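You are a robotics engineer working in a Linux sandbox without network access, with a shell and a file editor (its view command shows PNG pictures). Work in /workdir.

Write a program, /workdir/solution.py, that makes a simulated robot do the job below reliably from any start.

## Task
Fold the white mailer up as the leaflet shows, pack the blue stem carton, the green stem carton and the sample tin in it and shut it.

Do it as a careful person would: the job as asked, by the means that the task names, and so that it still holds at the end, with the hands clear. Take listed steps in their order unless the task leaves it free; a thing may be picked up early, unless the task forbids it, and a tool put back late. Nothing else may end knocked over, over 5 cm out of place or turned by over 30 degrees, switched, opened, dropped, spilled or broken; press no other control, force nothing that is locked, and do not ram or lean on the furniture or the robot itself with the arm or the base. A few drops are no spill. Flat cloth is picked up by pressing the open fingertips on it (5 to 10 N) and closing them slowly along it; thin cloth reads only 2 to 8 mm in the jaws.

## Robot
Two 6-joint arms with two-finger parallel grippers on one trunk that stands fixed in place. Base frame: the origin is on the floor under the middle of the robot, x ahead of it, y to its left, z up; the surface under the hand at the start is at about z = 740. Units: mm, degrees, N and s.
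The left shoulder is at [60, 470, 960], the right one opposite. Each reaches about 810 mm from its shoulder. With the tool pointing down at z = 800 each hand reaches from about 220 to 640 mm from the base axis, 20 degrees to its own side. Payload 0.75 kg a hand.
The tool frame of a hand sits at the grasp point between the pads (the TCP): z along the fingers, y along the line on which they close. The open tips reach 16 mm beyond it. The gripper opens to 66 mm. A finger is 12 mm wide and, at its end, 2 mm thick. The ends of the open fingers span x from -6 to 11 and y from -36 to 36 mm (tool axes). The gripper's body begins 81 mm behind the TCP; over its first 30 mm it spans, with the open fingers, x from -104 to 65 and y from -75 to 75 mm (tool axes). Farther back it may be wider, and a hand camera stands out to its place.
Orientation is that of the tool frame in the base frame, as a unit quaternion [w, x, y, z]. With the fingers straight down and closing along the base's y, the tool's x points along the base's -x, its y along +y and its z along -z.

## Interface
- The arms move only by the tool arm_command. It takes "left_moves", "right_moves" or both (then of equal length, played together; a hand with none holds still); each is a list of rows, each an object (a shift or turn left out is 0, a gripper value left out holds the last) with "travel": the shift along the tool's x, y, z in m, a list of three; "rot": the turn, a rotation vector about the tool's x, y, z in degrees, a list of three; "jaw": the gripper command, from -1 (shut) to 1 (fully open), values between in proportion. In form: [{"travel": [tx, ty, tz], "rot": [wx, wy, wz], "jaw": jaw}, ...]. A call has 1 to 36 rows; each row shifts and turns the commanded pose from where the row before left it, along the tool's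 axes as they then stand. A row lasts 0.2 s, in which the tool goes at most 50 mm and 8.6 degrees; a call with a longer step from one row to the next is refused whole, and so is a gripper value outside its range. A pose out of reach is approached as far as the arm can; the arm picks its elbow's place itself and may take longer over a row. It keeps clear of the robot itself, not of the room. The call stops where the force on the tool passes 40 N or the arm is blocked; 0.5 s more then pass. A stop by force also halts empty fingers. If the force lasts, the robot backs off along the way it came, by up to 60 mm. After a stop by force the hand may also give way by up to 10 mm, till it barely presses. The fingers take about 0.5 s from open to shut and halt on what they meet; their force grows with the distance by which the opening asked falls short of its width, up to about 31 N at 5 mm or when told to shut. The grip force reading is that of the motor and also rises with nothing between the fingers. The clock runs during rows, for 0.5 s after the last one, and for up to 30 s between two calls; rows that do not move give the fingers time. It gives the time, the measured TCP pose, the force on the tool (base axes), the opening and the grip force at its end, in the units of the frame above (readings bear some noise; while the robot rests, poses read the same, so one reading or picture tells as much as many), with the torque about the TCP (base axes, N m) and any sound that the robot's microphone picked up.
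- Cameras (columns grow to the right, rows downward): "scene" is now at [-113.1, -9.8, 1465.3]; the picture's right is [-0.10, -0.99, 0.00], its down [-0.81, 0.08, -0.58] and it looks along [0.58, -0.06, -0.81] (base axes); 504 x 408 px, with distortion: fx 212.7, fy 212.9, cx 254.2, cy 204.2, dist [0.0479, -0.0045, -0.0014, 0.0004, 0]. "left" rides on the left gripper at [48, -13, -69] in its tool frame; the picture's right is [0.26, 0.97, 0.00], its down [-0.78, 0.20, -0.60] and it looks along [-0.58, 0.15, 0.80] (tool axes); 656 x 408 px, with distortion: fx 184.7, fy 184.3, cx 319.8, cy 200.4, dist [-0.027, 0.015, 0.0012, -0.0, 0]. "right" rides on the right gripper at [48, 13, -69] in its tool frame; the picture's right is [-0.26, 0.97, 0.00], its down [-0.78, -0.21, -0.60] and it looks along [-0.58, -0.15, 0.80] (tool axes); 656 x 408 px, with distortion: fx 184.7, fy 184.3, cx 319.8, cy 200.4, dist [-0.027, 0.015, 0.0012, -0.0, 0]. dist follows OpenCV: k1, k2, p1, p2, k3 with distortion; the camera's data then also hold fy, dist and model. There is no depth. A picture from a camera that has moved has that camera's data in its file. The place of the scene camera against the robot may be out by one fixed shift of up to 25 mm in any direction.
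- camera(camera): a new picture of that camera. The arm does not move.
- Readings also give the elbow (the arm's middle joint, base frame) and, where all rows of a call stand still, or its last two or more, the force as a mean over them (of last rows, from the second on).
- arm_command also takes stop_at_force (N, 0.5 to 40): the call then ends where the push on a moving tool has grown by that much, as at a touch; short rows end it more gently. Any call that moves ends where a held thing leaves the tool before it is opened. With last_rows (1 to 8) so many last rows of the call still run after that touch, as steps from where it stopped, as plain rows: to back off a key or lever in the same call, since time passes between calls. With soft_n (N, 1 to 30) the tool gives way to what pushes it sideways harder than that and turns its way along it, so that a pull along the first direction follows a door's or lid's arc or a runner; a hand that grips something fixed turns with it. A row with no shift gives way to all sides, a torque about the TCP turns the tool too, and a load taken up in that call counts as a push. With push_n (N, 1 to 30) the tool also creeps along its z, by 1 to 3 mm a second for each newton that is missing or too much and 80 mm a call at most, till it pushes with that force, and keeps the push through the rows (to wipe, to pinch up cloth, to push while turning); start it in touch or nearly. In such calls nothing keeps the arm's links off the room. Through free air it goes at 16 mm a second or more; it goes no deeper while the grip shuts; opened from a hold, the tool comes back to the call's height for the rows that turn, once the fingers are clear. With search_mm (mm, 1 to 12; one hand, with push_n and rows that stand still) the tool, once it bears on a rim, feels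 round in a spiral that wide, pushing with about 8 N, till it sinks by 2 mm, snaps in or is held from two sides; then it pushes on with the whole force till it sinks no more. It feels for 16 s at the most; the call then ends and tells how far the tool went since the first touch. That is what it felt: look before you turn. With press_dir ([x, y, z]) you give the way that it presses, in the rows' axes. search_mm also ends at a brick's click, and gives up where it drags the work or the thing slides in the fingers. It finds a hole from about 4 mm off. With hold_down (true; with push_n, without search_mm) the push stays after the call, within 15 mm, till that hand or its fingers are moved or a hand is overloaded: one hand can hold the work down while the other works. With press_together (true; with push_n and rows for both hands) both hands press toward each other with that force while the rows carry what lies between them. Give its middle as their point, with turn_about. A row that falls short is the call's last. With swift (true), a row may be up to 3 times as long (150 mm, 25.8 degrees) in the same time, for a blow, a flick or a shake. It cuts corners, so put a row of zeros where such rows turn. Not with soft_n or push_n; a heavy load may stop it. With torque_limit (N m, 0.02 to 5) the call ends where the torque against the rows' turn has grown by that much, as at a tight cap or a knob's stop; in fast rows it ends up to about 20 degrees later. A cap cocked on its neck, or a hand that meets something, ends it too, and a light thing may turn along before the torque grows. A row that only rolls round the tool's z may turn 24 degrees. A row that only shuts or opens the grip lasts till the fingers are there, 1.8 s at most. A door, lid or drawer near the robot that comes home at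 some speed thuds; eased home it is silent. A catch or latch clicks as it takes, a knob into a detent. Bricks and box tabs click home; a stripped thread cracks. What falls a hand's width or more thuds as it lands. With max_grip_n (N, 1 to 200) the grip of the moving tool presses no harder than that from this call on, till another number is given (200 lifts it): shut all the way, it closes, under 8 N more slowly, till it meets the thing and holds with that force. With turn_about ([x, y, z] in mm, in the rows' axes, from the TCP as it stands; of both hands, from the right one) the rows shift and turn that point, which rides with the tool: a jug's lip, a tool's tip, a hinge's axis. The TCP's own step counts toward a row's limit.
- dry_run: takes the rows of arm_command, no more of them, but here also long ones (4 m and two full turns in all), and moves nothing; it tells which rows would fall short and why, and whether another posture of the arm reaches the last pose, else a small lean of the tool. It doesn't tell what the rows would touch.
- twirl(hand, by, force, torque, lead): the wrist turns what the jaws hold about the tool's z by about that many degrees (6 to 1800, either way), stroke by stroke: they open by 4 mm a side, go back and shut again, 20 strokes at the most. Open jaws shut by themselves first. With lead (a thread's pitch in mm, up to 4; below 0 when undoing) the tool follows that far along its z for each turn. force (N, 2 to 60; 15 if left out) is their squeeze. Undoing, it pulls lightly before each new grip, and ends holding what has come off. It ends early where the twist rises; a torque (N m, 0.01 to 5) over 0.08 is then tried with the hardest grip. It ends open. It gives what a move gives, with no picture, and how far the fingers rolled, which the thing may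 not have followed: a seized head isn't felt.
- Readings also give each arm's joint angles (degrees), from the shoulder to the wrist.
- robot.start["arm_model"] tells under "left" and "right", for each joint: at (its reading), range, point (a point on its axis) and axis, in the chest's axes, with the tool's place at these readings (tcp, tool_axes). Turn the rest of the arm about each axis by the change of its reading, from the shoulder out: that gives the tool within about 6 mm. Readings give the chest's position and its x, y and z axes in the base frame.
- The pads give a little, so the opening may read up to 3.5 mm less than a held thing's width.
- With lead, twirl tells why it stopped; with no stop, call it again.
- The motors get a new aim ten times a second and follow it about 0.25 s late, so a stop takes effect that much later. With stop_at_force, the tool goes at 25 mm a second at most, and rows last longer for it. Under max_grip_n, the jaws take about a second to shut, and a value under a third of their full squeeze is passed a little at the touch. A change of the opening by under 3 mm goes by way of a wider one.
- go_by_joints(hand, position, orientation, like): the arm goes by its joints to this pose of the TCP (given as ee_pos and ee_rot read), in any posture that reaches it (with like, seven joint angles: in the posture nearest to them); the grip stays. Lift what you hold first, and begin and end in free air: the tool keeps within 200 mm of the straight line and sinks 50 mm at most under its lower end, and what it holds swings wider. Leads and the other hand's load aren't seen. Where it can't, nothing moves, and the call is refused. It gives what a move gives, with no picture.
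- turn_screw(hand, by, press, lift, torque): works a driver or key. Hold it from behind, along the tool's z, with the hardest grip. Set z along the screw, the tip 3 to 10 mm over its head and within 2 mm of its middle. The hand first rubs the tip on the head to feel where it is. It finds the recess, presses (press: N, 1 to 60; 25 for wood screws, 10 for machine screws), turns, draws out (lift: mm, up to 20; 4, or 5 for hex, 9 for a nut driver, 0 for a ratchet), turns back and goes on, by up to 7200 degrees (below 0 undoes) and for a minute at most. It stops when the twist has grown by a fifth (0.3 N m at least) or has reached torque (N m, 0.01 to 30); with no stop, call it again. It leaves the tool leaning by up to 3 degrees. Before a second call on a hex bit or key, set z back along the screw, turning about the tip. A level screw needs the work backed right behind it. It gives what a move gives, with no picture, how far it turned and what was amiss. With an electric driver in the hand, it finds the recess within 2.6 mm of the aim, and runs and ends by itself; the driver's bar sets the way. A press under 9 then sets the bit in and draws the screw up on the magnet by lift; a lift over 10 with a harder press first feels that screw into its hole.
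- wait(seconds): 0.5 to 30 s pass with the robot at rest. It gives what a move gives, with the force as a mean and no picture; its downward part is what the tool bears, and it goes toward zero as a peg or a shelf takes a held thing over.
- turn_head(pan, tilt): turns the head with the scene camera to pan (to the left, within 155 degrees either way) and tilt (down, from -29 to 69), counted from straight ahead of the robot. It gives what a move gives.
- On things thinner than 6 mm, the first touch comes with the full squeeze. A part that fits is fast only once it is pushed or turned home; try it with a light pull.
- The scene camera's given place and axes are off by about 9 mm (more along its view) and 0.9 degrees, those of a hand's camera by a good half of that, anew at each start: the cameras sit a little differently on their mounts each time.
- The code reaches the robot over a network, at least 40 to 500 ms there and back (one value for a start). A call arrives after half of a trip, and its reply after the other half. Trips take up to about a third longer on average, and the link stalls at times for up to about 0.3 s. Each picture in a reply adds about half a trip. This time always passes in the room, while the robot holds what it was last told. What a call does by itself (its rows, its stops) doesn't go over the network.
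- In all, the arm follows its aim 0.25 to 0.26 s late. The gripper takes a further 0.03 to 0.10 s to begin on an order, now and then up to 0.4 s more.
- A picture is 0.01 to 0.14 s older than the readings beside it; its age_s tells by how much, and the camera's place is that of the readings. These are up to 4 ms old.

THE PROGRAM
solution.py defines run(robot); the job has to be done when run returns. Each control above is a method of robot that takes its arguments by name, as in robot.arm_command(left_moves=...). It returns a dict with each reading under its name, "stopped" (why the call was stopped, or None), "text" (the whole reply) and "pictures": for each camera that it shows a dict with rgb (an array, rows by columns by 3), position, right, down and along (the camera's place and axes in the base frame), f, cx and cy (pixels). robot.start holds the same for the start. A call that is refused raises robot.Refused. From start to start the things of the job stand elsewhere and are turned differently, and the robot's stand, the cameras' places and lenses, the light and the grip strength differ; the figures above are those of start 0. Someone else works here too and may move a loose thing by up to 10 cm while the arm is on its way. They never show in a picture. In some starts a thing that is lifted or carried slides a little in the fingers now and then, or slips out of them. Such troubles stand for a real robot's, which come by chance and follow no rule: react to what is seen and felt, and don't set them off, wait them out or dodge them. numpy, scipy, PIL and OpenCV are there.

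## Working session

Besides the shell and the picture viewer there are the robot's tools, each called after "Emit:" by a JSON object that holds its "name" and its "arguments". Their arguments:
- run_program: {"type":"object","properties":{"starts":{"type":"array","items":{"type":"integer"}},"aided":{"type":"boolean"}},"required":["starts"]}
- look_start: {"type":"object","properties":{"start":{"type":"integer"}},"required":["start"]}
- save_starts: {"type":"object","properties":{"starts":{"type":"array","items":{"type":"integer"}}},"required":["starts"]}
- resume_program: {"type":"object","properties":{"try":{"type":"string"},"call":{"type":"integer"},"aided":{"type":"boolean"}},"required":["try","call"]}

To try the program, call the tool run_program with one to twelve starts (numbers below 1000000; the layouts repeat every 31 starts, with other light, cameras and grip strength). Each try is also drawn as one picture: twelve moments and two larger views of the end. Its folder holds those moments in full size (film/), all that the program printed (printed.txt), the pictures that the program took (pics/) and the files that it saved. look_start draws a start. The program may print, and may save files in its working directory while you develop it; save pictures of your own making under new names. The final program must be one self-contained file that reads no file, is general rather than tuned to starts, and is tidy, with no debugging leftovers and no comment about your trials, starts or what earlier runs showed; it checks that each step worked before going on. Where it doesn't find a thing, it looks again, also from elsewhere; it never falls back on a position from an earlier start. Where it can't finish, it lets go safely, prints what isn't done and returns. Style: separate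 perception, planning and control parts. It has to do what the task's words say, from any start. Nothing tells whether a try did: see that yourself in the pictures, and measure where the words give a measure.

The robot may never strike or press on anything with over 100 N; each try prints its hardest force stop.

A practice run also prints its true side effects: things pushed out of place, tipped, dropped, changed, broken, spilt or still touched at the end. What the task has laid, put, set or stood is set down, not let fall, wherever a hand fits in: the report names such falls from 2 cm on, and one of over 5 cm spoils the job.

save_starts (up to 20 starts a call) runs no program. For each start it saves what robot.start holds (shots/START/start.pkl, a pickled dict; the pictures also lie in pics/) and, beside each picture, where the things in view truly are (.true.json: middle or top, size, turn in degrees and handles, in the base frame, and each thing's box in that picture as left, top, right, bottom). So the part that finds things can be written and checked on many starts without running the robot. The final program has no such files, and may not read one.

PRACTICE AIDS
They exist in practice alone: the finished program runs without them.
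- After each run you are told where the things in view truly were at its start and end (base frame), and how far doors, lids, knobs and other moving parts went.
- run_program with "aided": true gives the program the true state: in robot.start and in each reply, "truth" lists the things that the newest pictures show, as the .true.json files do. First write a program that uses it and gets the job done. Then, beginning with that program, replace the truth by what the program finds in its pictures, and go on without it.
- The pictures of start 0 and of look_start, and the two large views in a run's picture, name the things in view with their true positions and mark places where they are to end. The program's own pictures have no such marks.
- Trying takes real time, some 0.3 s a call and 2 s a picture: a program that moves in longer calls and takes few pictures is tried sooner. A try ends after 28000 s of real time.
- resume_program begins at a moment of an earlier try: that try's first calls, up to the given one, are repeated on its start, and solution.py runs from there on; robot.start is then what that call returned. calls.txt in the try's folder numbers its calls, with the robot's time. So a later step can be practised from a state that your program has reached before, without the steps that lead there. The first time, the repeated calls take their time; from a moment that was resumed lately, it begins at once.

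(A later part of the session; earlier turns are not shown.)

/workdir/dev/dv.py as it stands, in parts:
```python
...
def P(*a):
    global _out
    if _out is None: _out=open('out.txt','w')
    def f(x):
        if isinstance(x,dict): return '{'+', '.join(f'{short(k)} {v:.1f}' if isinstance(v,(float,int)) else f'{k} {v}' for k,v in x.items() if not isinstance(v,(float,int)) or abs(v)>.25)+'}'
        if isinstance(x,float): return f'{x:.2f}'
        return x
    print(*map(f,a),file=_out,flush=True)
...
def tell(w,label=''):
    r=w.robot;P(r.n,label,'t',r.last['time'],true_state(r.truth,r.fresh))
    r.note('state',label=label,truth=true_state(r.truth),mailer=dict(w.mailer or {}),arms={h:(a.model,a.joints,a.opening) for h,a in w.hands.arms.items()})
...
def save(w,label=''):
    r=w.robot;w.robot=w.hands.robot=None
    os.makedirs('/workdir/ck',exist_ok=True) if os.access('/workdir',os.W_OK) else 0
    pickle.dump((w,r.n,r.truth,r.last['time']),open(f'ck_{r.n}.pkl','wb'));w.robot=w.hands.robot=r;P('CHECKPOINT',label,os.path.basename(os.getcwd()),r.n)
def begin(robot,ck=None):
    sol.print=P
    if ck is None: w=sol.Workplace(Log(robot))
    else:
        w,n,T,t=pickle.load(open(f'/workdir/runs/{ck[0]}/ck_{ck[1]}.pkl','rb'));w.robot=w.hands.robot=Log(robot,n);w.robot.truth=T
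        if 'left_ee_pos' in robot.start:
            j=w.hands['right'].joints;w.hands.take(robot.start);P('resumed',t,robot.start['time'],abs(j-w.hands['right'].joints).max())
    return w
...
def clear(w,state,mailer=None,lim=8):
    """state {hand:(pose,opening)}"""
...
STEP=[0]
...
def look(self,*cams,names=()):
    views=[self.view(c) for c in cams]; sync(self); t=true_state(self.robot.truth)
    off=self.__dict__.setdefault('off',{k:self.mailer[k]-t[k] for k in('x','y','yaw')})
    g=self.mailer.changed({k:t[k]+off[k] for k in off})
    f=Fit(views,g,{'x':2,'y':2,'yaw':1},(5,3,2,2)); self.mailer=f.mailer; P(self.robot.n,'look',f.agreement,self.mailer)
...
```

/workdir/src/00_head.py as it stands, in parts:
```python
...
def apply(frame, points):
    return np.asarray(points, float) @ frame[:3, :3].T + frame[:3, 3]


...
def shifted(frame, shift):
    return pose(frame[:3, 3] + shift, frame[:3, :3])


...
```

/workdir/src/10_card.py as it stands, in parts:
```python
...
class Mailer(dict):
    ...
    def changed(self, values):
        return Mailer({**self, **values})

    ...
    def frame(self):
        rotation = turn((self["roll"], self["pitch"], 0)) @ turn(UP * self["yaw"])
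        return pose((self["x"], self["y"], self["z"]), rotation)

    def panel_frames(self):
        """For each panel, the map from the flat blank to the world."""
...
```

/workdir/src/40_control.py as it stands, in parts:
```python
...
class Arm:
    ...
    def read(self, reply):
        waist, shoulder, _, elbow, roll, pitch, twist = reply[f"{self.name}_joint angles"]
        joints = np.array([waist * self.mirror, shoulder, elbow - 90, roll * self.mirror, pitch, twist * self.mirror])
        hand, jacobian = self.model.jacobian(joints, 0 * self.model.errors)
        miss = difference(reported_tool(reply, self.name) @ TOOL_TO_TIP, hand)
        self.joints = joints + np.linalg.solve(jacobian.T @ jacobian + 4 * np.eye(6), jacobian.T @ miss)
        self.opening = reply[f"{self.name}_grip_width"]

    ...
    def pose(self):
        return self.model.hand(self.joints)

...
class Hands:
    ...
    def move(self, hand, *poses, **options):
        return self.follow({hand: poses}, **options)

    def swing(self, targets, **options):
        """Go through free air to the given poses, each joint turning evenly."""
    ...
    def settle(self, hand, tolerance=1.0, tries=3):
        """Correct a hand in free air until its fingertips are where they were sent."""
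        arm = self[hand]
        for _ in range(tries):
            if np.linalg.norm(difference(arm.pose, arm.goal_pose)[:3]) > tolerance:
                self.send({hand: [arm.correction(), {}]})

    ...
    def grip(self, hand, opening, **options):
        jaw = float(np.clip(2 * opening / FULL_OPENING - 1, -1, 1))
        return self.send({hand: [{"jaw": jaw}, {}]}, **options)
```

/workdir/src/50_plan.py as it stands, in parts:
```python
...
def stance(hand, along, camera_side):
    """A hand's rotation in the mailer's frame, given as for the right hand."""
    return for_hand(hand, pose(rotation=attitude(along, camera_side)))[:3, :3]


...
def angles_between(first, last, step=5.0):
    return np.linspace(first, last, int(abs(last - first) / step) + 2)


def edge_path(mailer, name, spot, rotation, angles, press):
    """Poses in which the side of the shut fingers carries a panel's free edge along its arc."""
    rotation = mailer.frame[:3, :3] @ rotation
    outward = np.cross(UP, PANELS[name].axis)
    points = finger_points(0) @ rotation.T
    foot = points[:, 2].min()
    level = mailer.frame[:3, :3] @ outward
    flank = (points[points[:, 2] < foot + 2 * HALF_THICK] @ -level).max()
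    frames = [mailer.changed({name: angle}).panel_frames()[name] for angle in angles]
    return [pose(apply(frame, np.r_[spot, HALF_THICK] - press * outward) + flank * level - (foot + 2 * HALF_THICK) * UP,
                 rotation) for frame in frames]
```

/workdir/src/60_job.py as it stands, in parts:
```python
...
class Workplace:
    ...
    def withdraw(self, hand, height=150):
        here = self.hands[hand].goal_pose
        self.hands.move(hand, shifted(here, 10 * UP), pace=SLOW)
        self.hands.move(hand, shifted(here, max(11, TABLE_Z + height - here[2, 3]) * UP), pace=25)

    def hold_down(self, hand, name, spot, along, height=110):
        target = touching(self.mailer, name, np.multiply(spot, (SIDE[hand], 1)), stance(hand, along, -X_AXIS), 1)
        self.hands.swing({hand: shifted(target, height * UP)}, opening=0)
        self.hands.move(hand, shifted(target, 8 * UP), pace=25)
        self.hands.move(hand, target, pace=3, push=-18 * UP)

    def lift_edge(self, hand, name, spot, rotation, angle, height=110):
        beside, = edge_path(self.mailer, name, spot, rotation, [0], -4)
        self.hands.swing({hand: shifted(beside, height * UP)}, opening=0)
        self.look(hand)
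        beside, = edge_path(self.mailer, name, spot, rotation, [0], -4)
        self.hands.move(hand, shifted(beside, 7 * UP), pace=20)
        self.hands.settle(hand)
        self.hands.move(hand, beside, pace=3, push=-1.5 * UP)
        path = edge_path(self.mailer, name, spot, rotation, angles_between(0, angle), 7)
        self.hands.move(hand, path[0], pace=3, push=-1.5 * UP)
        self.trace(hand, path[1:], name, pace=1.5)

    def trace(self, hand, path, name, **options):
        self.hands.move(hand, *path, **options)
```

```bash
cd /workdir && cat src/30_vision.py
```

```text
# ======================================================================
# Perception: pictures, and the mailer's edges in them
# ======================================================================


def reported_camera(picture):
    left, _, right = np.linalg.svd(np.c_[picture["right"], picture["down"], picture["along"]])
    return pose(picture["position"], left @ right)


class View:
    """A picture with its camera's place and a mask of what the robot hides."""

    def __init__(self, picture, camera, spread):
        self.rgb = np.asarray(picture["rgb"])
        self.shade = np.log(gaussian_filter(self.rgb.mean(2), 0.6) + 40)
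        self.focal = np.array([picture["f"], picture.get("fy", picture["f"])])
        self.centre = np.array([picture["cx"], picture["cy"]])
        self.distortion = np.array(picture.get("dist", np.zeros(5)), float)
        self.camera, self.reported = camera, reported_camera(picture)
        self.spread = np.repeat(spread, 3).astype(float)
        self.robot_depth = np.full(self.shade.shape, np.inf, np.float32)

    def with_shade(self, shade):
        other = copy.copy(self)
        other.shade = shade
        return other

    def pixels(self, points, camera=None):
        local = apply(inverse(self.camera if camera is None else camera), points)
        depth = np.maximum(local[..., 2], np.hypot(local[..., 0], local[..., 1]) / 2.6 + 1e-6)
        x, y = local[..., 0] / depth, local[..., 1] / depth
        k1, k2, p1, p2, k3 = self.distortion
        r2 = x * x + y * y
        radial = 1 + r2 * (k1 + r2 * (k2 + r2 * k3))
        return np.stack([x * radial + 2 * p1 * x * y + p2 * (r2 + 2 * x * x),
                         y * radial + 2 * p2 * x * y + p1 * (r2 + 2 * y * y)], -1) * self.focal + self.centre

    def hide(self, blocks, margin=3):
        """Note convex blocks of the robot that may stand in front of things."""
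        share = np.linspace(0, 1, 9)[:, None, None, None]
        for block in blocks:
            points = (share * block[:, None] + (1 - share) * block[None]).reshape(-1, 3)
            local = apply(inverse(self.camera), points)
            ahead = local[:, 2] > 1
            if ahead.sum() < 3:
                continue
            hull = cv2.convexHull(np.round(self.pixels(points[ahead])).astype(np.int32))
            cover = cv2.fillConvexPoly(np.zeros(self.shade.shape, np.uint8), hull, 1)
            cover = cv2.polylines(cover, [hull], True, 1, 2 * margin) > 0
            self.robot_depth[cover] = np.minimum(self.robot_depth[cover], np.linalg.norm(local[ahead], axis=1).min())

    def shows(self, points, camera=None):
        """Which points lie in the picture and not behind the robot."""
        camera = self.camera if camera is None else camera
        column, row = np.moveaxis(np.round(self.pixels(points, camera)).astype(int), -1, 0)
        height, width = self.shade.shape
        inside = (column > 2) & (column < width - 3) & (row > 2) & (row < height - 3)
        depth = self.robot_depth[row.clip(0, height - 1), column.clip(0, width - 1)]
        return inside & (np.linalg.norm(points - camera[:3, 3], axis=-1) < depth)

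    def across(self, points, along, outward, camera=None):
        """Pixels of edge points, and the edges' outward normals in the picture."""
        pixels = self.pixels(points, camera)
        normals = unit(self.pixels(points + along, camera) - pixels)[:, ::-1] * (1, -1)
        flip = np.sign(((self.pixels(points + outward, camera) - pixels) * normals).sum(1))
        return pixels, normals * flip[:, None]


def sample(image, pixels):
    return map_coordinates(image, [pixels[..., 1], pixels[..., 0]], order=1, mode="nearest")


def outline_samples(outline, spacing):
    """Points along a closed anticlockwise outline, with their tangents and outward normals."""
    points, tangents = [], []
    for start, end in zip(outline, np.roll(outline, -1, 0)):
        count = max(1, round(np.linalg.norm(end - start) / spacing))
        points += [start + (end - start) * (index + 0.5) / count for index in range(count)]
        tangents += [unit(end - start)] * count
    points, tangents = (np.pad(np.array(part), ((0, 0), (0, 1))) for part in (points, tangents))
    return points, tangents, np.cross(tangents, UP)


class CardEdges:
    """Sample points on the cut edges and creases of all panels."""

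    def __init__(self, spacing=3.5):
        parts = []
        for index, (name, panel) in enumerate(PANELS.items()):
            joined = [other for key, other in PANELS.items() if key == panel.parent or other.parent == name]
            for outline in [panel.outline] + (SLOTS if name == "floor" else []):
                points, along, outward = outline_samples(outline, spacing)
                crease = np.any([other.outside_by(points + 0.5 * outward) < 0 for other in joined], 0)
                parts.append((points, along, outward, crease, np.full(len(points), index)))
        self.points, self.along, self.outward, self.crease, self.panel = map(np.concatenate, zip(*parts))
        self.moved_by = np.zeros((len(PANELS), len(CREASES)), bool)
        for index, name in enumerate(PANELS):
            while name != "floor":
                self.moved_by[index, CREASES.index(name)] = True
                name = PANELS[name].parent

    def seen(self, frames, view, camera):
        """The samples that a camera sees, on the faces turned toward it."""
        own = np.array(list(frames.values()))[self.panel]
        along, outward, points = (np.einsum("nij,nj->ni", own[:, :3, :3], part)
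                                  for part in (self.along, self.outward, self.points))
        points = points + own[:, :3, 3]
        facing = (unit(camera[:3, 3] - points) * own[:, :3, 2]).sum(1)
        points = points + own[:, :3, 2] * (HALF_THICK * np.sign(facing))[:, None]
        index = np.flatnonzero(view.shows(points, camera) & (np.abs(facing) > 0.12) & ~self.crease)
        index = index[~behind_card(frames, camera[:3, 3], points[index], self.panel[index])]
        return index, points[index], along[index], outward[index]


def behind_card(frames, eye, points, own_panel=-1):
    """Which points a panel of the mailer hides from the eye."""
    hidden = np.zeros(len(points), bool)
    for index, (name, frame) in enumerate(frames.items()):
        start, ends = apply(inverse(frame), eye), apply(inverse(frame), points)
        crossing = np.flatnonzero((ends[:, 2] * start[2] < 0) & (own_panel != index))
        hits = start + (ends[crossing] - start) * (start[2] / (start[2] - ends[crossing, 2]))[:, None]
        hidden[crossing] |= PANELS[name].outside_by(hits) < 1.0
    return hidden


EDGES = CardEdges()


def find_steps(view, pixels, normals, reach):
    """Along each normal, the offset and strength of the best step from light to dark."""
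    pitch = 0.25 if reach < 5 else 0.5
    offsets = np.arange(-reach - 1, reach + 1.01, pitch)
    profiles = np.exp(sample(view.shade, pixels[:, None] + normals[:, None] * offsets[:, None]))
    slopes = -gaussian_filter1d(profiles, 0.5 / pitch, axis=1, order=1, mode="nearest") / pitch
    slopes /= profiles.max(1, keepdims=True)
    peaks = np.zeros_like(slopes)
    peaks[:, 1:-1] = slopes[:, 1:-1] * (slopes[:, 1:-1] >= np.maximum(slopes[:, :-2], slopes[:, 2:]))
    best = (np.sqrt(peaks.clip(0, 0.12)) * np.exp(-0.4 * (offsets / reach) ** 2)).argmax(1)
    return offsets[best], peaks[np.arange(len(best)), best]


def pull_on_points(view, camera, points, normals):
    """How far each pixel moves along its normal when its point moves along x, y and z."""
    pixels = view.pixels(points, camera)
    return np.stack([((view.pixels(points + 0.1 * axis, camera) - pixels) * normals).sum(1) * 10
                     for axis in np.eye(3)], 1)


class Fit:
    """The mailer's model, and the cameras' places, drawn onto the edges in some views."""

    def __init__(self, views, guess, spread, reaches=(10, 7, 5, 3, 2, 2)):
        self.views, self.mailer = views, Mailer(guess)
        self.camera_steps = np.zeros((len(views), 6))
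        self.guess = np.array([guess[name] for name in FREEDOMS])
        spreads = [[spread.get(name, 1e-3) for name in FREEDOMS]] + [view.spread for view in views]
        self.prior = np.concatenate(spreads) ** -2.0
        for reach in reaches:
            self.improve(reach)

    @property
    def cameras(self):
        return [nudged(view.camera, step) for view, step in zip(self.views, self.camera_steps)]

    def improve(self, reach):
        count = len(FREEDOMS)
        values = np.array([self.mailer[name] for name in FREEDOMS])
        self.information = np.diag(self.prior)
        gradient = -self.prior * np.r_[values - self.guess, self.camera_steps.ravel()]
        frames = self.mailer.panel_frames()
        pivots = np.array([apply(frames[name], PANELS[name].pivot) for name in CREASES])
        axes = np.array([frames[name][:3, :3] @ PANELS[name].axis for name in CREASES])
        self.expected, self.found = np.zeros((2, len(PANELS)))
        for number, (view, camera) in enumerate(zip(self.views, self.cameras)):
            index, points, along, outward = EDGES.seen(frames, view, camera)
            if len(index) == 0:
                continue
            pixels, normals = view.across(points, along, outward, camera)
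            offsets, strength = find_steps(view, pixels, normals, reach)
            pull = pull_on_points(view, camera, points, normals)
            rows = np.zeros((len(index), len(self.prior)))
            rows[:, :6] = np.c_[pull, np.cross(points - frames["floor"][:3, 3], pull)]
            swing = np.einsum("nkj,nj->nk", np.cross(axes, points[:, None] - pivots), pull)
            rows[:, 6:count] = swing * EDGES.moved_by[EDGES.panel[index]]
            rows[:, 3:count] *= RAD
            first = count + 6 * number
            rows[:, first:first + 6] = -np.c_[pull, np.cross(points - camera[:3, 3], pull) * RAD]
            scale = max(0.5, reach / 3)
            weights = np.clip(strength / 0.05, 0, 1) / (1 + (offsets / scale) ** 2) ** 2 / (2 * scale) ** 2
            self.information += rows.T @ (rows * weights[:, None])
            gradient += rows.T @ (weights * offsets)
            self.expected += np.bincount(EDGES.panel[index], minlength=len(PANELS))
            self.found += np.bincount(EDGES.panel[index], (strength > 0.02) & (np.abs(offsets) < 1.3), len(PANELS))
        step = np.linalg.solve(self.information, gradient)
        self.mailer = Mailer(zip(FREEDOMS, values + step[:count]))
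        self.camera_steps += step[count:].reshape(-1, 6)

    @property
    def agreement(self):
        """The share of the edges in view that lie where the model has them."""
        return self.found.sum() / max(self.expected.sum(), 1)


def slopes_of(image, blur):
    """The image's gradient, with strong edges levelled off."""
    slopes = np.array([gaussian_filter(image, blur, order=order) for order in ((0, 1), (1, 0))]) * blur
    return slopes / (np.hypot(*slopes) + 0.04)


def find_flat_blank(view):
    """Search the whole table for the outline of the flat blank."""
    cell, half = 4.0, 75
    xs, ys = np.arange(-100, 950, cell), np.arange(-800, 650, cell)
    grid = np.stack([*np.meshgrid(xs, ys), np.full((len(ys), len(xs)), TABLE_Z)], -1)
    slopes = (slopes_of(sample(view.shade, view.pixels(grid)), 1.5) * view.shows(grid)).astype(np.float32)
    beside = EDGES.points + 5 * EDGES.outward
    free = np.all([panel.outside_by(beside) > 0 for panel in PANELS.values()], 0)
    found = []
    for yaw in np.arange(-180, 180, 3.0):
        cells = np.round(EDGES.points[free] @ turn(UP * yaw).T / cell).astype(int) + half
        pattern = np.zeros((2, 2 * half + 1, 2 * half + 1), np.float32)
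        pattern[:, cells[:, 1], cells[:, 0]] = -(EDGES.outward[free] @ turn(UP * yaw).T)[:, :2].T
        score = sum(cv2.matchTemplate(slope, part, cv2.TM_CCORR) for slope, part in zip(slopes, pattern))
        row, column = np.unravel_index(score.argmax(), score.shape)
        found.append((score.max() / np.hypot(*pattern).sum(), xs[column + half], ys[row + half], yaw))
    _, x, y, yaw = max(found)
    return Fit([view], Mailer({"x": x, "y": y, "yaw": yaw}), {"x": 50, "y": 50, "yaw": 10}, (5, 4, 3, 2, 2))


def locate_camera(view, mailer):
    """Find where a hand's camera truly is from the flat blank that it sees."""
    _, points, along, outward = EDGES.seen(mailer.panel_frames(), view, view.camera)
    slopes = slopes_of(view.shade, 2.5) * np.isinf(view.robot_depth)
    _, normals = view.across(points, along, outward)
    angles = np.arange(-2.5 * view.spread[3], 2.51 * view.spread[3], 1.25)

    def score(step):
        pixels = view.pixels(points[::2], nudged(view.camera, step))
        return -sum(sample(slope, pixels) @ normal for slope, normal in zip(slopes, normals[::2].T))

    view.camera = nudged(view.camera, max((np.r_[0, 0, 0, view.camera[:3, :3] @ lean]
                                           for lean in cuboid(angles, angles, (-6, -3, 0, 3, 6))), key=score))
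    view.spread = np.repeat((20.0, 5.0), 3)
    return Fit([view], mailer, {}, (14, 10, 8, 6, 4, 3, 2, 2))


def locate_fingers(views, mount, opening):
    """Find a camera's place on its hand from the outline of the open fingertips."""
    near, far = np.array([4.85, 0, 0]), np.array([-4.85, 0, 0])
    edges = [(near, near + (7.2, 11.9, -30), (1, 1, 0.5)), (far, far + (-10.7, 2.8, -30), (-1, -1, 0)),
             (near, far, (0, -1, 1))]
    samples = [((start + (end - start) * share + (0, opening / 2, 0)) * (1, side, 1),
                unit(end - start) * (1, side, 1), np.multiply(outward, (1, side, 1)))
               for start, end, outward in edges for side in (-1, 1) for share in np.linspace(0.15, 0.85, 10)]
    points, along, outward = map(np.array, zip(*samples))
    view = views[0].with_shade(np.percentile([other.shade for other in views], 80, axis=0))
    slopes = slopes_of(view.shade, 2.0)
    _, normals = view.across(points, along, -outward, mount)
    shifts = cuboid(*[np.arange(-15, 15.1, 1.0)] * 3)
    pixels = view.pixels(points - shifts[:, None], mount)
    scores = -sum(sample(slope, pixels) @ normal for slope, normal in zip(slopes, normals.T))
    step = np.r_[shifts[scores.argmax()], 0, 0, 0]
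    prior = np.repeat((20.0, 1.0), 3) ** -2
    for reach in (4, 3, 2, 2):
        camera = nudged(mount, step)
        pixels, normals = view.across(points, along, -outward, camera)
        offsets, strength = find_steps(view, pixels, normals, reach)
        pull = pull_on_points(view, camera, points, normals)
        rows = -np.c_[pull, np.cross(points - camera[:3, 3], pull) * RAD]
        weights = np.clip(strength / 0.05, 0, 1) / (1 + offsets ** 2) ** 2
        information = rows.T @ (rows * weights[:, None]) + np.diag(prior)
        step += np.linalg.solve(information, rows.T @ (weights * offsets) - prior * step)
    return nudged(mount, step), information, weights.mean()


class Calibration:
    """Learns both arms' errors from where their cameras were found to be."""

    def __init__(self, models, mailer):
        self.models, self.mailer, self.first_guess = models, mailer, mailer
        self.sightings, self.mounts = [], {}

    @staticmethod
    def weight(information, floor):
        covariance = np.linalg.inv(information) + np.diag(np.repeat(floor, 3) ** 2)
        return np.linalg.cholesky(np.linalg.inv(covariance)).T

    def add_sighting(self, hand, joints, fit):
        on_blank = inverse(fit.mailer.frame) @ fit.cameras[0]
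        self.sightings.append((hand, joints, on_blank, self.weight(fit.information[-6:, -6:], (0.3, 0.08))))

    def add_mount(self, hand, mount, information):
        self.mounts[hand] = mount, self.weight(information, (0.1, 0.02))

    def unpack(self, values):
        place = {name: self.first_guess[name] + value for name, value in zip(("x", "y", "yaw"), values)}
        return self.first_guess.changed(place), dict(zip(HANDS, values[3:].reshape(2, -1)))

    def misfit(self, values):
        mailer, errors = self.unpack(values)
        frame = mailer.frame
        parts = [values[:3] / (20, 20, 3)] + [errors[hand] / ArmModel.ERROR_SPREAD for hand in HANDS]
        parts += [weight @ difference(self.models[hand].mount(errors[hand]), mount)
                  for hand, (mount, weight) in self.mounts.items()]
        parts += [weight @ difference(self.models[hand].camera(joints, errors[hand]), frame @ on_blank)
                  for hand, joints, on_blank, weight in self.sightings]
        return np.concatenate(parts)

    def solve(self):
        """Update the arms' models and the blank's place; give each sighting's misfit."""
        place = [self.mailer[name] - self.first_guess[name] for name in ("x", "y", "yaw")]
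        values = np.concatenate([place] + [self.models[hand].errors for hand in HANDS])
        for tolerance in (np.inf, 6, 3):
            misfit = self.misfit(values)
            rows = np.array([self.misfit(values + 0.01 * axis) - misfit for axis in np.eye(len(values))]).T * 100
            weights = 1 / np.sqrt(1 + (misfit / tolerance) ** 2)
            values -= np.linalg.lstsq(rows * weights[:, None], misfit * weights, rcond=None)[0]
        self.mailer, errors = self.unpack(values)
        for hand in HANDS:
            self.models[hand].errors = errors[hand]
        return np.sqrt((self.misfit(values)[-6 * len(self.sightings):].reshape(-1, 6) ** 2).mean(1))
```

```bash
cd /workdir && ls runs/024_start14 runs/024_start14/film runs/024_start14/pics | head -80; cat runs/024_start14/out.txt; cat o; cat dev/mont.py
```

```text
runs/024_start14:
calls.txt
ck_119.pkl
ck_132.pkl
ck_89.pkl
film
film.png
log.pkl
out.txt
pics
printed.txt
solution.py

runs/024_start14/film:
00_149s.png
01_160s.png
02_173s.png
03_183s.png
04_193s.png
05_205s.png
06_217s.png
07_229s.png
08_230s.png
09_243s.png
10_255s.png
11_255s.png

runs/024_start14/pics:
104_right.json
104_right.png
111_right.json
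111_right.png
119_right.json
119_right.png
137_right.json
137_right.png
138_left.json
138_left.png
139_scene.json
139_scene.png
149_right.json
149_right.png
157_right.json
157_right.png
158_left.json
158_left.png
159_scene.json
159_scene.png
resumed 150.50 150.50 0.01
67 look 0.00 {x 390.1, y -99.8, z 741.5, yaw -96.9}
82 look 0.99 {x 392.9, y -12.8, z 741.5, yaw -92.8, Rtop 0.3}
89 look 0.99 {x 391.4, y -9.8, z 741.5, yaw -91.1, Rtop 0.3}
CHECKPOINT  024_start14 89
96 look 1.00 {x 392.3, y -10.8, z 741.5, yaw -91.1, Rtop 0.3}
104 front 1 e[-2,1,3] | 1 e[-2,1,4] | 1 e[-2,0,2] | 1 e[-2,0,5] | 1 e[0,-1,1] @ 393.00 -14.00 -91.00 0
107 front 1 e[0,-1,-1] | 1 e[-1,-1,0] | 1 e[0,-2,0] @ 393.00 -14.00 -91.00 0
113 look 0.97 {x 392.8, y -11.1, z 741.5, yaw -90.7, front 0.7}
CHECKPOINT  024_start14 119
122 look 0.98 {x 390.6, y -9.8, z 741.5, yaw -90.5, front 0.7}
128 Rwing/lid/back 10 0 -0 e[7,2,-1] | 19 0 -0 e[9,2,-4] @ 391.00 -14.00 -91.00 0
132 look 0.98 {x 390.8, y -10.2, z 741.5, yaw -90.4, front 0.7, Rwing 2.7}
CHECKPOINT  024_start14 132
#!/bin/bash
d=$(ls -d /workdir/runs/* | tail -1); n=$(basename $d | cut -d_ -f1); for d in /workdir/runs/${n}_*; do echo "== $d"; cat $d/out.txt; done; date +%T
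import sys,glob,os
from PIL import Image,ImageDraw
def mont(files,cols=2,scale=1.0,out='/workdir/pics/m.png',gamma=1.0):
    ims=[]
    for f in files:
        im=Image.open(f).convert('RGB')
        if f.endswith('left.png') or f.endswith('right.png'): im=im.rotate(180)
        if gamma!=1: im=im.point(lambda v:255*(v/255)**gamma)
        im=im.resize((int(im.width*scale),int(im.height*scale)),Image.LANCZOS)
        ImageDraw.Draw(im).text((3,3),os.path.basename(f),fill=(255,255,0)); ims.append(im)
    w=max(i.width for i in ims);h=max(i.height for i in ims)
    W=Image.new('RGB',(w*min(cols,len(ims)),h*((len(ims)+cols-1)//cols)))
    for i,im in enumerate(ims): W.paste(im,((i%cols)*w,(i//cols)*h))
    W.save(out)
if __name__=='__main__':
    mont(sys.argv[4:],int(sys.argv[1]),float(sys.argv[2]),gamma=float(sys.argv[3]))
```

View /workdir/start0/pics/000_scene.png

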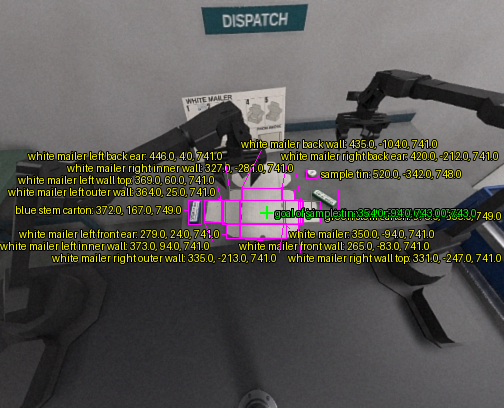

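View /workdir/runs/024_start14/film.png

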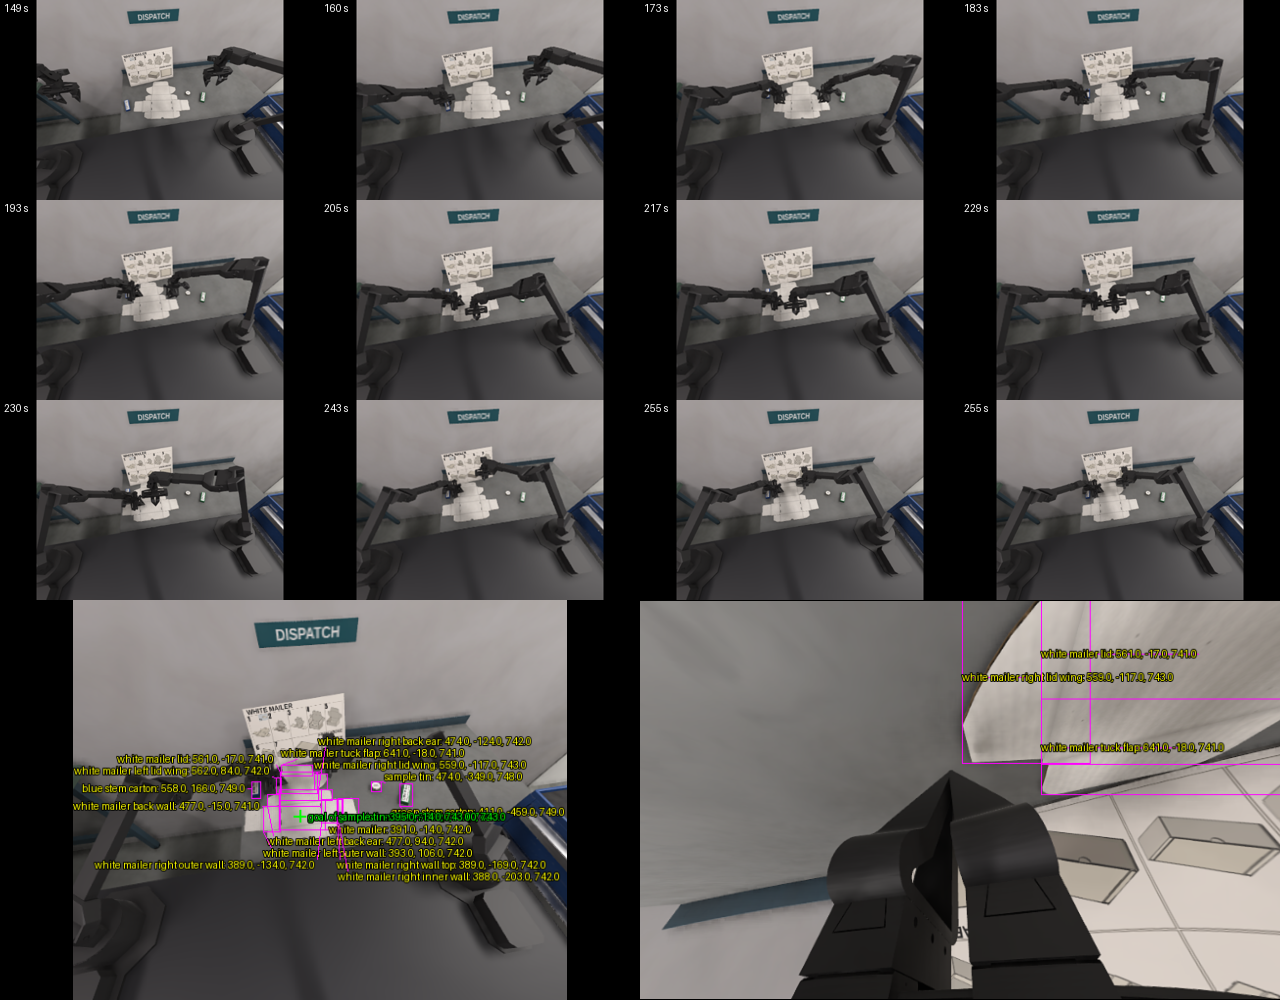

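```bash
cd /workdir && ls runs && for r in 018 019 020 021 022 023; do echo "#### $r"; cat runs/${r}_*/solution.py | head -50; done 2>/dev/null | head -220
```

```text
003_start0
004_start0
005_start0
005_start21
006_start0
007_start0
008_start14
009_start14
010_start14
011_start14
012_start14
013_start14
014_start14
015_start14
016_start14
017_start14
018_start14
019_start14
020_start14
021_start14
022_start14
023_start14
024_start14
#### 018
import sys; sys.path.insert(0,'/workdir/dev')
from dv import *
def mir(h,T): return T if h=='right' else np.diag((-1,1,1,1.))@T@np.diag((1,-1,1,1.))
def run(robot):
    w=begin(robot,('009_start14',67)); H=w.hands
    t0=true_state(w.robot.truth); off={k:w.mailer[k]-t0[k] for k in('x','y','yaw')}
    A=Mailer({'x':425,'y':-110,'yaw':-88}); Bm=w.mailer.changed({'x':350})
    for goal,R,op,F in ((Bm,attitude((-.3,0,-1),(-1,0,0)),0,4),(A,attitude((-.3,0,-1),(-1,0,0)),30,4),(Bm,attitude((-.3,0,-1),(0,-1,0)),0,4),(A,attitude((0,0,-1),(0,-1,0)),0,4)):
        B=w.mailer.frame
        def at(B,z): return {h:[B@mir(h,pose((130,0,z),R))] for h in HANDS}
        H.swing({h:p[0] for h,p in at(B,50).items()},opening=op)
        H.follow(at(B,9)); 
        dz=1.5 if R[2,0]!=0 else 0
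        H.follow(at(B,1.5+dz),pace=3,push=-F*UP); tips(w)
        H.follow(at(goal.frame,1.5+dz),pace=6,push=-F*UP)
        t=true_state(w.robot.truth); w.mailer=w.mailer.changed({k:t[k]+off[k] for k in off})
        tips(w)
        H.follow(at(goal.frame,30),pace=20)
        P(goal,w.mailer); tell(w)
    H.swing({h:parking_pose(h) for h in HANDS})
    save(w)
#### 019
import sys; sys.path.insert(0,'/workdir/dev')
from dv import *
def run(robot):
    w=begin(robot,('018_start14',93)); H=w.hands
    # clear items (truth)
    for name,to in (('sample tin',(520,-480)),('green stem carton',(330,-520))):
        R=attitude(-UP,-X_AXIS)
        for z in (120,40):
            t=w.robot.truth[name]; c=np.array(t['centre'])+(1,3,0); 
            if 'carton' in name: R=turn(UP*t['yaw'])@attitude(-UP,-X_AXIS)
            H.move('right',pose(c+z*UP,R),opening=66,pace=25)
        c=np.array(w.robot.truth[name]['centre'])+(1,3,0); H.move('right',pose(c+z*UP,R))
        c[2]=744; H.move('right',pose(c,R)); H.grip('right',0,max_grip_n=12); P(name,c,H['right'].opening)
        R0=attitude(-UP,-X_AXIS)
        H.move('right',pose(c+40*UP,R),pose((*to,784),R0),pose((*to,744),R0),pace=15); H.grip('right',66,max_grip_n=200); H.move('right',pose((*to,860),R0),pace=25)
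    B=w.mailer.frame
    R=attitude(-UP,(0,-1,0))
    H.swing({'right':B@pose((90,100,130),R)})
    f=Fit([w.view('right'),w.view('scene')],w.mailer,{'x':10,'y':10,'yaw':5}); w.mailer=f.mailer; P(f.agreement,w.mailer); B=w.mailer.frame
    RL=attitude((-.6,0,-1),(-1,0,0))
    L=lambda z: B@mir('left',pose((178,0,z),RL))
    H.swing({'left':L(50)},opening=66); H.move('left',L(10)); H.move('left',L(4),pace=3,push=-18*UP)
    save(w)
    op=40
    def at(x,z,T,op): return B@fin((x,186,z),turn((0,T,0))@R,op,(1,0,-1))
    def show(l): P(l,ftip(w,'right',(1,0,-1)),H['right'].opening,truth(w,'right wing','lid','back','x','y','yaw'))
    H.move('right',at(134,25,12,op),at(134,5,12,op),opening=op); H.settle('right')
    H.move('right',at(134,-1.5,12,op),pace=3,push=-1*UP); show('down')
    op=40-2*7; H.grip('right',op); show('closed')
    for a in (3,6,10,15,20,25):
        H.move('right',at(77+50*np.cos(a*RAD),-1.5+54*np.sin(a*RAD),12+a,op),pace=3); show(a)
    H.move('right',at(136,20,35,op)); show('off')
    save(w)
#### 020
import sys; sys.path.insert(0,'/workdir/dev')
from dv import *
def run(robot):
    w=begin(robot,('019_start14',117)); H=w.hands
    B=w.mailer.frame
    R=attitude((0,.36,-1),(0,-1,0))
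    op=40
    def at(x,z,T,op): return B@fin((x,186,z),turn((0,T,0))@R,op,(1,0,-1))
    def show(l): 
        w.view('right'); P(l,ftip(w,'right',(1,0,-1)),H['right'].opening,truth(w,'right wing','lid','back','x','y','yaw'))
    H.move('right',at(134,25,12,op),at(134,5,12,op),opening=op); H.settle('right')
    H.move('right',at(134,-1.5,12,op),pace=3,push=-1*UP); show('down')
    def show(l): P(l,ftip(w,'right',(1,0,-1)),H['right'].opening,truth(w,'right wing','lid','back','x','y','yaw'))
    op=40-2*7; H.grip('right',op); show('closed')
    for a in (3,6,10,15,20,25):
        H.move('right',at(77+50*np.cos(a*RAD),-1.5+54*np.sin(a*RAD),12+a,op),pace=3); show(a)
    H.move('right',at(136,20,35,op)); show('off')
    save(w)
#### 021
import sys; sys.path.insert(0,'/workdir/dev')
from dv import *
def run(robot):
    w=begin(robot,('019_start14',117)); H=w.hands
    B=w.mailer.frame
    RL=attitude((-.7,0,-1),(-1,0,0))
    def hold(x,y,RL=RL):
        L=lambda z: B@mir('left',fin((x,y,z),RL,0,-UP))
        H.move('left',shifted(H['left'].pose,30*UP)); H.move('left',L(30),L(8),pace=20,opening=30); H.move('left',L(1.5),pace=3,push=-18*UP); tips(w,'left')
    hold(45,25)
    R=attitude((-.4,0,-1),(-1,0,0))
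    def at(y,z,T,op): return B@fin((30,y,z),turn((T,0,0))@R,op,(0,-1,-1))
    def show(l): P(l,ftip(w,'right',(0,-1,-1)),H['right'].opening,truth(w,'front','x','y','yaw','tilt'))
    op=40
    P(clear(w,{'right':(at(-120,0,12,op),op)}))
    H.swing({'right':at(-120,50,12,op)},opening=op)
    H.move('right',at(-120,5,12,op)); H.settle('right')
    H.move('right',at(-120,-1.5,12,op),pace=3,push=-1*UP); w.view('right'); show('down')
    op=40-2*9; H.grip('right',op); show('closed')
    for a in (3,6,10,15,20,25,30):
        H.move('right',at(-54-57*np.cos(a*RAD),-1.5+60*np.sin(a*RAD),12+a*.3,op),pace=3); show(a)
    H.move('right',at(-122,25,20,op)); show('off')
    H.move('right',at(-100,70,0,op))
    H.swing({'right':B@pose((150,100,130),attitude(-UP,(0,-1,0)))})
    sync(w); f=Fit([w.view('right')],w.mailer,{'x':10,'y':10,'yaw':5,'front':5}); w.mailer=f.mailer; P(f.agreement,w.mailer); B=w.mailer.frame
    hold(55,150,attitude((-.7,.5,-1),(-1,0,0)))
    R=attitude((0,.36,-1),(0,-1,0))
    op=40
    def at(x,z,T,op): return B@fin((x,180,z),turn((0,T,0))@R,op,(1,0,-1))
    H.move('right',at(134,25,12,op),at(134,5,12,op),opening=op); H.settle('right')
    def show(l): P(l,ftip(w,'right',(1,0,-1)),H['right'].opening,truth(w,'right wing','lid','back','x','y','yaw'))
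    H.move('right',at(134,-1.5,12,op),pace=3,push=-1*UP);w.view('right');  show('down')
    op=40-2*7; H.grip('right',op); show('closed')
    for a in (3,6,10,15,20,25):
        H.move('right',at(77+50*np.cos(a*RAD),-1.5+52*np.sin(a*RAD),12+a*.3,op),pace=3); show(a)
    H.move('right',at(136,20,20,op)); show('off')
    save(w)
#### 022
import sys; sys.path.insert(0,'/workdir/dev')
from dv import *
def run(robot):
    w=begin(robot,('019_start14',117)); H=w.hands
    B=w.mailer.frame
    RL=attitude((-.7,0,-1),(-1,0,0))
    def hold(x,y,RL=RL):
        L=lambda z: B@mir('left',fin((x,y,z),RL,0,-UP))
        H.move('left',shifted(H['left'].pose,30*UP)); H.move('left',L(30),L(8),pace=20,opening=30); H.move('left',L(1.5),pace=3,push=-18*UP); tips(w,'left')
    R=attitude(-UP,(0,-1,0))
    for name,hy,y,x0,r,T,over in (('right front ear',-80,-78,84.8,50.3,12,2.5),('right back ear',80,78,84.8,50.3,12,5),('right inner',0,0,155,65,12,3)):
        hold(50,hy)
        op=40
        H.move('right',B@pose((130,y,120),R),opening=op,pace=25)
        sync(w); f=Fit([w.view('right')],w.mailer,{'x':10,'y':10,'yaw':5}); w.mailer=f.mailer; P(name,f.agreement,w.mailer); B=w.mailer.frame
        def at(x,z,T,op): return B@fin((x,y,z),turn((0,T,0))@R,op,(1,0,-1))
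        def show(l):
            sync(w); p=ftip(w,'right',(1,0,-1)); q=apply(inverse(w.mailer.panel_frames()[name])@B,p)
            P(l,p[[0,2]],'rel',(q[[0,2]]-(x0+r,0)).round(1),'ang',[w.mailer[k] for k in ((name,) if 'ear' in name else ('right outer','right top',name))])
        e=x0+r
        H.move('right',at(e+3,25,T,op),at(e+3,5,T,op)); H.settle('right')
        H.move('right',at(e+3,-1.5,T,op),pace=3,push=-1*UP); show('down')
        op=40-2*(3+over); H.grip('right',op); show('closed')
        for a in (2,4,6,8,10,13,16,20,25,30,35):
            H.move('right',at(x0+(r-over)*np.cos(a*RAD),-1.5+(r-over)*np.sin(a*RAD),T,op),pace=3); show(a)
            if a>4 and w.mailer[name]<1.3: break
        H.move('right',at(e+8,25,T,op)); show('off')
        H.move('right',at(e+8,80,T,op))
    save(w)
#### 023
import sys; sys.path.insert(0,'/workdir/dev')
from dv import *
def run(robot):
    w=begin(robot,('019_start14',117)); H=w.hands
    B=w.mailer.frame
    RL=attitude((-.7,.3,-1),(-1,0,0))
    def hold(x,y,RL=RL):
        L=lambda z: B@mir('left',fin((x,y,z),RL,0,-UP))
        H.move('left',shifted(H['left'].pose,30*UP),opening=0); H.move('left',L(30),L(8),pace=20); H.move('left',L(1.5),pace=3,push=-20*UP); tips(w,'left')
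    R=attitude(-UP,(0,-1,0))
    hold(60,-78)
    name,y,x0,r='right front ear',-78,84.8,50.3; e=x0+r
    H.move('right',B@pose((130,y,60),R),pace=25)
    for T,over,twice in ((0,5,0),(0,8,0),(0,12,0),(0,6,1),(12,5,0),(12,8,0),(12,12,0),(20,6,1),(6,8,0)):
        s=1 if T else -1
        op=50 if T else 10
        H.move('right',B@pose((110,y+40,60),R),opening=op,pace=25)
        sync(w); f=Fit([w.view('right')],w.mailer,{'x':10,'y':10,'yaw':5}); w.mailer=f.mailer; P('VAR',T,over,twice,f.agreement,w.mailer); B=w.mailer.frame
        def at(x,z,op): return B@fin((x,y,z),turn((0,T,0))@R,op,(s,0,-1))
        o=[]
        def show(l):
            sync(w); p=ftip(w,'right',(s,0,-1)); q=apply(inverse(w.mailer.panel_frames()[name])@B,p)
            o.extend([l,(q[[0,2]]-(x0+r,0)).round(1),w.mailer[name],'|'])
        for stage in range(twice+1):
            op=50 if T else 10
            H.move('right',at(e+3,12,op),at(e+3,5,op)); H.settle('right')
            H.move('right',at(e+3,-1.5,op),pace=3,push=-1*UP); show('down')
            op-=s*2*(3+over); H.grip('right',op); show('in')
            for a in (4,8,13)[:1 if stage<twice else 3]:
                H.move('right',at(x0+r*np.cos(a*RAD)-over,-1.5+r*np.sin(a*RAD),op),pace=1.5); show(a)
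            H.grip('right',50 if T else 10); show('off')
        P(*o); op=50 if T else 10
        H.move('right',at(e+3,25,op),at(e-10,25,op),at(e-10,1,op),at(e-10,25,op))
    save(w)
```

```bash
cd /workdir && python3 - <<'E'
import re
s=open('src/50_plan.py').read()
i=s.index('def edge_path')
s=s[:i]+'''def edge_path(mailer, name, spot, rotation, angles, press, opening):
    """Poses in which the pad of the outer finger carries a panel's free edge along its arc."""
    outward = np.cross(UP, PANELS[name].axis)
    corner = np.array([-4.9 * np.clip(30 * rotation[2, 0], -1, 1), np.sign(rotation[:, 1] @ outward) * opening / 2, 0])
    rotation = mailer.frame[:3, :3] @ rotation
    edge = np.r_[spot, -HALF_THICK]
    corner[2] = np.clip(apply(mailer.panel_frames()[name], edge)[2] - TABLE_Z, 0, 12) / rotation[2, 2]
    frames = [mailer.changed({name: angle}).panel_frames()[name] for angle in angles]
    return [pose(apply(frame, edge - press * outward) - rotation @ corner, rotation) for frame in frames]
'''
open('src/50_plan.py','w').write(s)
s=open('src/60_job.py').read()
i=s.index('    def lift_edge'); j=s.index('    def trace')
s=s[:i]+'''    def lift_edge(self, hand, name, spot, rotation, angle, press=7, height=90):
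        opening = FULL_OPENING - 2 * (press + 4)

        def path():
            return edge_path(self.mailer, name, spot, rotation, angles_between(self.mailer[name], angle), press, opening)

        self.hands.swing({hand: shifted(path()[0], height * UP)}, opening=FULL_OPENING)
        self.look(hand)
        beside, *arc = path()
        self.hands.move(hand, shifted(beside, 7 * UP), pace=20)
        self.hands.settle(hand)
        self.hands.move(hand, beside, pace=3, push=-1.5 * UP)
        self.hands.grip(hand, opening)
        self.trace(hand, arc, name, pace=1.5)

'''+s[j:]
open('src/60_job.py','w').write(s)
E
cat > solution.py <<'E'
import sys; sys.path.insert(0,'/workdir/dev')
from dv import *
def run(robot):
    w=begin(robot,('024_start14',89)); H=w.hands
    STEP[0]=2
    w.hold_down('left','floor',(30,25),(-.75,.1,-1))
    save(w)
    R=stance('right',(-.25,.14,-1),(-1,0,0))
    P(clear(w,{'right':(edge_path(w.mailer,'front',(35,-117),R,[0],7,44)[0],44)}))
    for a in (40,95):
        w.lift_edge('right','front',(35,-117),R,a)
        H.grip('right',66); w.withdraw('right',90); w.look('right','scene'); tell(w)
    save(w)
E
```

```text
(no output)
```

Emit:
{"name": "resume_program", "arguments": {"try": "024_start14", "call": 89, "aided": true}}

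```text
start 14: the program ran to its end; ended at 251 s after 44 calls; force stops 0; side effects: stem mailer is still touched; picture: runs/025_start14/film.png
truly, at the start (base frame, mm): white mailer middle [390.0, -103.0, 741.0], turned -97.0 degrees; blue stem carton middle [433.0, 169.0, 749.0], turned 9.0 degrees; white mailer inside top [394.0, -104.0, 743.0], turned -97.0 degrees; green stem carton middle [411.0, -459.0, 749.0], turned -29.0 degrees; sample tin middle [474.0, -349.0, 748.0], turned -98.0 degrees; white mailer right inner wall middle [365.0, -291.0, 741.0], turned to 0.0 degrees (shut 90.0, open 0.0); white mailer right wall top middle [370.0, -257.0, 741.0], turned to 0.0 degrees (shut 90.0, open 0.0); white mailer right outer wall middle [374.0, -222.0, 741.0], turned to -0.0 degrees (shut 90.0, open 0.0); white mailer right front ear middle [292.0, -200.0, 741.0], turned to -0.0 degrees (shut 90.0, open 0.0); white mailer right back ear middle [459.0, -222.0, 741.0], turned to 0.0 degrees (shut 90.0, open 0.0); white mailer left front ear middle [321.0, 16.0, 741.0], turned to -0.0 degrees (shut 90.0, open 0.0); white mailer right lid wing middle [545.0, -225.0, 741.0], turned to 0.0 degrees (shut 90.0, open 0.0); white mailer left outer wall middle [405.0, 16.0, 741.0], turned to -0.0 degrees (shut 90.0, open 0.0); white mailer left wall top middle [410.0, 50.0, 741.0], turned to 0.0 degrees (shut 90.0, open 0.0); white mailer front wall middle [305.0, -92.0, 741.0], turned to 0.0 degrees (shut 90.0, open 0.0); white mailer back wall middle [475.0, -114.0, 741.0], turned to -0.0 degrees (shut 90.0, open 0.0)
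truly, at the end (base frame, mm): white mailer middle [394.0, -14.0, 741.0], turned -91.0 degrees; blue stem carton middle [558.0, 166.0, 749.0], turned 0.0 degrees; white mailer inside top [398.0, -14.0, 743.0], turned -91.0 degrees; green stem carton middle [411.0, -459.0, 749.0], turned -29.0 degrees; sample tin middle [474.0, -349.0, 748.0], turned -98.0 degrees; white mailer back wall middle [480.0, -16.0, 742.0], turned to 0.1 degrees (shut 90.0, open 0.0); white mailer left outer wall middle [397.0, 106.0, 742.0], turned to 0.3 degrees (shut 90.0, open 0.0); white mailer left back ear middle [481.0, 93.0, 742.0], turned to 0.1 degrees (shut 90.0, open 0.0); white mailer left wall top middle [398.0, 141.0, 742.0], turned to 0.1 degrees (shut 90.0, open 0.0); white mailer front wall middle [309.0, -12.0, 742.0], turned to 0.5 degrees (shut 90.0, open 0.0); white mailer left front ear middle [312.0, 96.0, 742.0], turned to 0.4 degrees (shut 90.0, open 0.0); white mailer right outer wall middle [392.0, -134.0, 742.0], turned to 0.3 degrees (shut 90.0, open 0.0); white mailer right front ear middle [308.0, -121.0, 742.0], turned to 0.0 degrees (shut 90.0, open 0.0); white mailer left inner wall middle [398.0, 175.0, 742.0], turned to 0.1 degrees (shut 90.0, open 0.0); white mailer lid middle [564.0, -18.0, 742.0], turned to -0.1 degrees (shut 90.0, open 0.0); white mailer left lid wing middle [566.0, 83.0, 742.0], turned to 0.1 degrees (shut 90.0, open 0.0)
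truly, parts that move: white mailer right inner wall turns from 90 (shut) to 0 (open) degrees: 0 at the start, 0 to 0 on the way, -0 at the end; white mailer right wall top turns from 90 (shut) to 0 (open) degrees: 0 at the start, 0 to 0.3 on the way, 0.2 at the end; white mailer right outer wall turns from 90 (shut) to 0 (open) degrees: -0 at the start, -0 to 0.3 on the way, 0.3 at the end; white mailer right front ear turns from 90 (shut) to 0 (open) degrees: -0 at the start, -0 to -0 on the way, 0 at the end; white mailer right back ear turns from 90 (shut) to 0 (open) degrees: 0 at the start, 0 to 0 on the way, 0 at the end; white mailer left front ear turns from 90 (shut) to 0 (open) degrees: -0 at the start, -0 to 0.4 on the way, 0.4 at the end; white mailer right lid wing turns from 90 (shut) to 0 (open) degrees: 0 at the start, 0 to 0 on the way, 0 at the end; white mailer left outer wall turns from 90 (shut) to 0 (open) degrees: -0 at the start, -0 to 0.3 on the way, 0.3 at the end
```

```bash
cd /workdir && ./o
```

```text
== /workdir/runs/025_start14
resumed 190.90 191.00 0.09
CHECKPOINT  025_start14 93
r.f--front -2; r.rail-platform 12
96 look 1.00 {x 392.1, y -10.9, z 741.5, yaw -91.0, Rtop 0.3}
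104 front 4 e[2,-5,-4] | 1 e[0,0,3] | 1 e[-1,-1,2] | 1 e[-1,-2,2] | 1 e[0,-2,2] @ 393.00 -14.00 -91.00 0
109 look 0.99 {x 393.2, y -10.8, z 741.5, yaw -90.6, front 0.6, Louter 0.3}
109  t 216.00 {x 393.0, y -14.0, yaw -91.0, front 0.6, Louter 0.3}
112 look 1.00 {x 393.4, y -10.9, z 741.5, yaw -90.7, front 0.6, Louter 0.3}
128 front 0 e[2,-2,1] | 0 e[0,-1,2] | 0 e[0,-1,1] | 0 e[0,0,1] | 0 e[0,-1,2] | 0 e[0,-1,2] | 0 e[2,-2,0] | 0 e[1,-1,-1] | 0 e[1,-1,-1] | 0 e[1,-1,-1] @ 394.00 -14.00 -91.00 0
133 look 0.98 {x 394.0, y -10.8, z 741.5, yaw -90.6, front 0.5, Lfe 0.4, Louter 0.3, Router 0.3}
133  t 250.40 {x 394.0, y -14.0, yaw -91.0, front 0.5, Lfe 0.4, Louter 0.3, Router 0.3}
CHECKPOINT  025_start14 133
15:16:50
```

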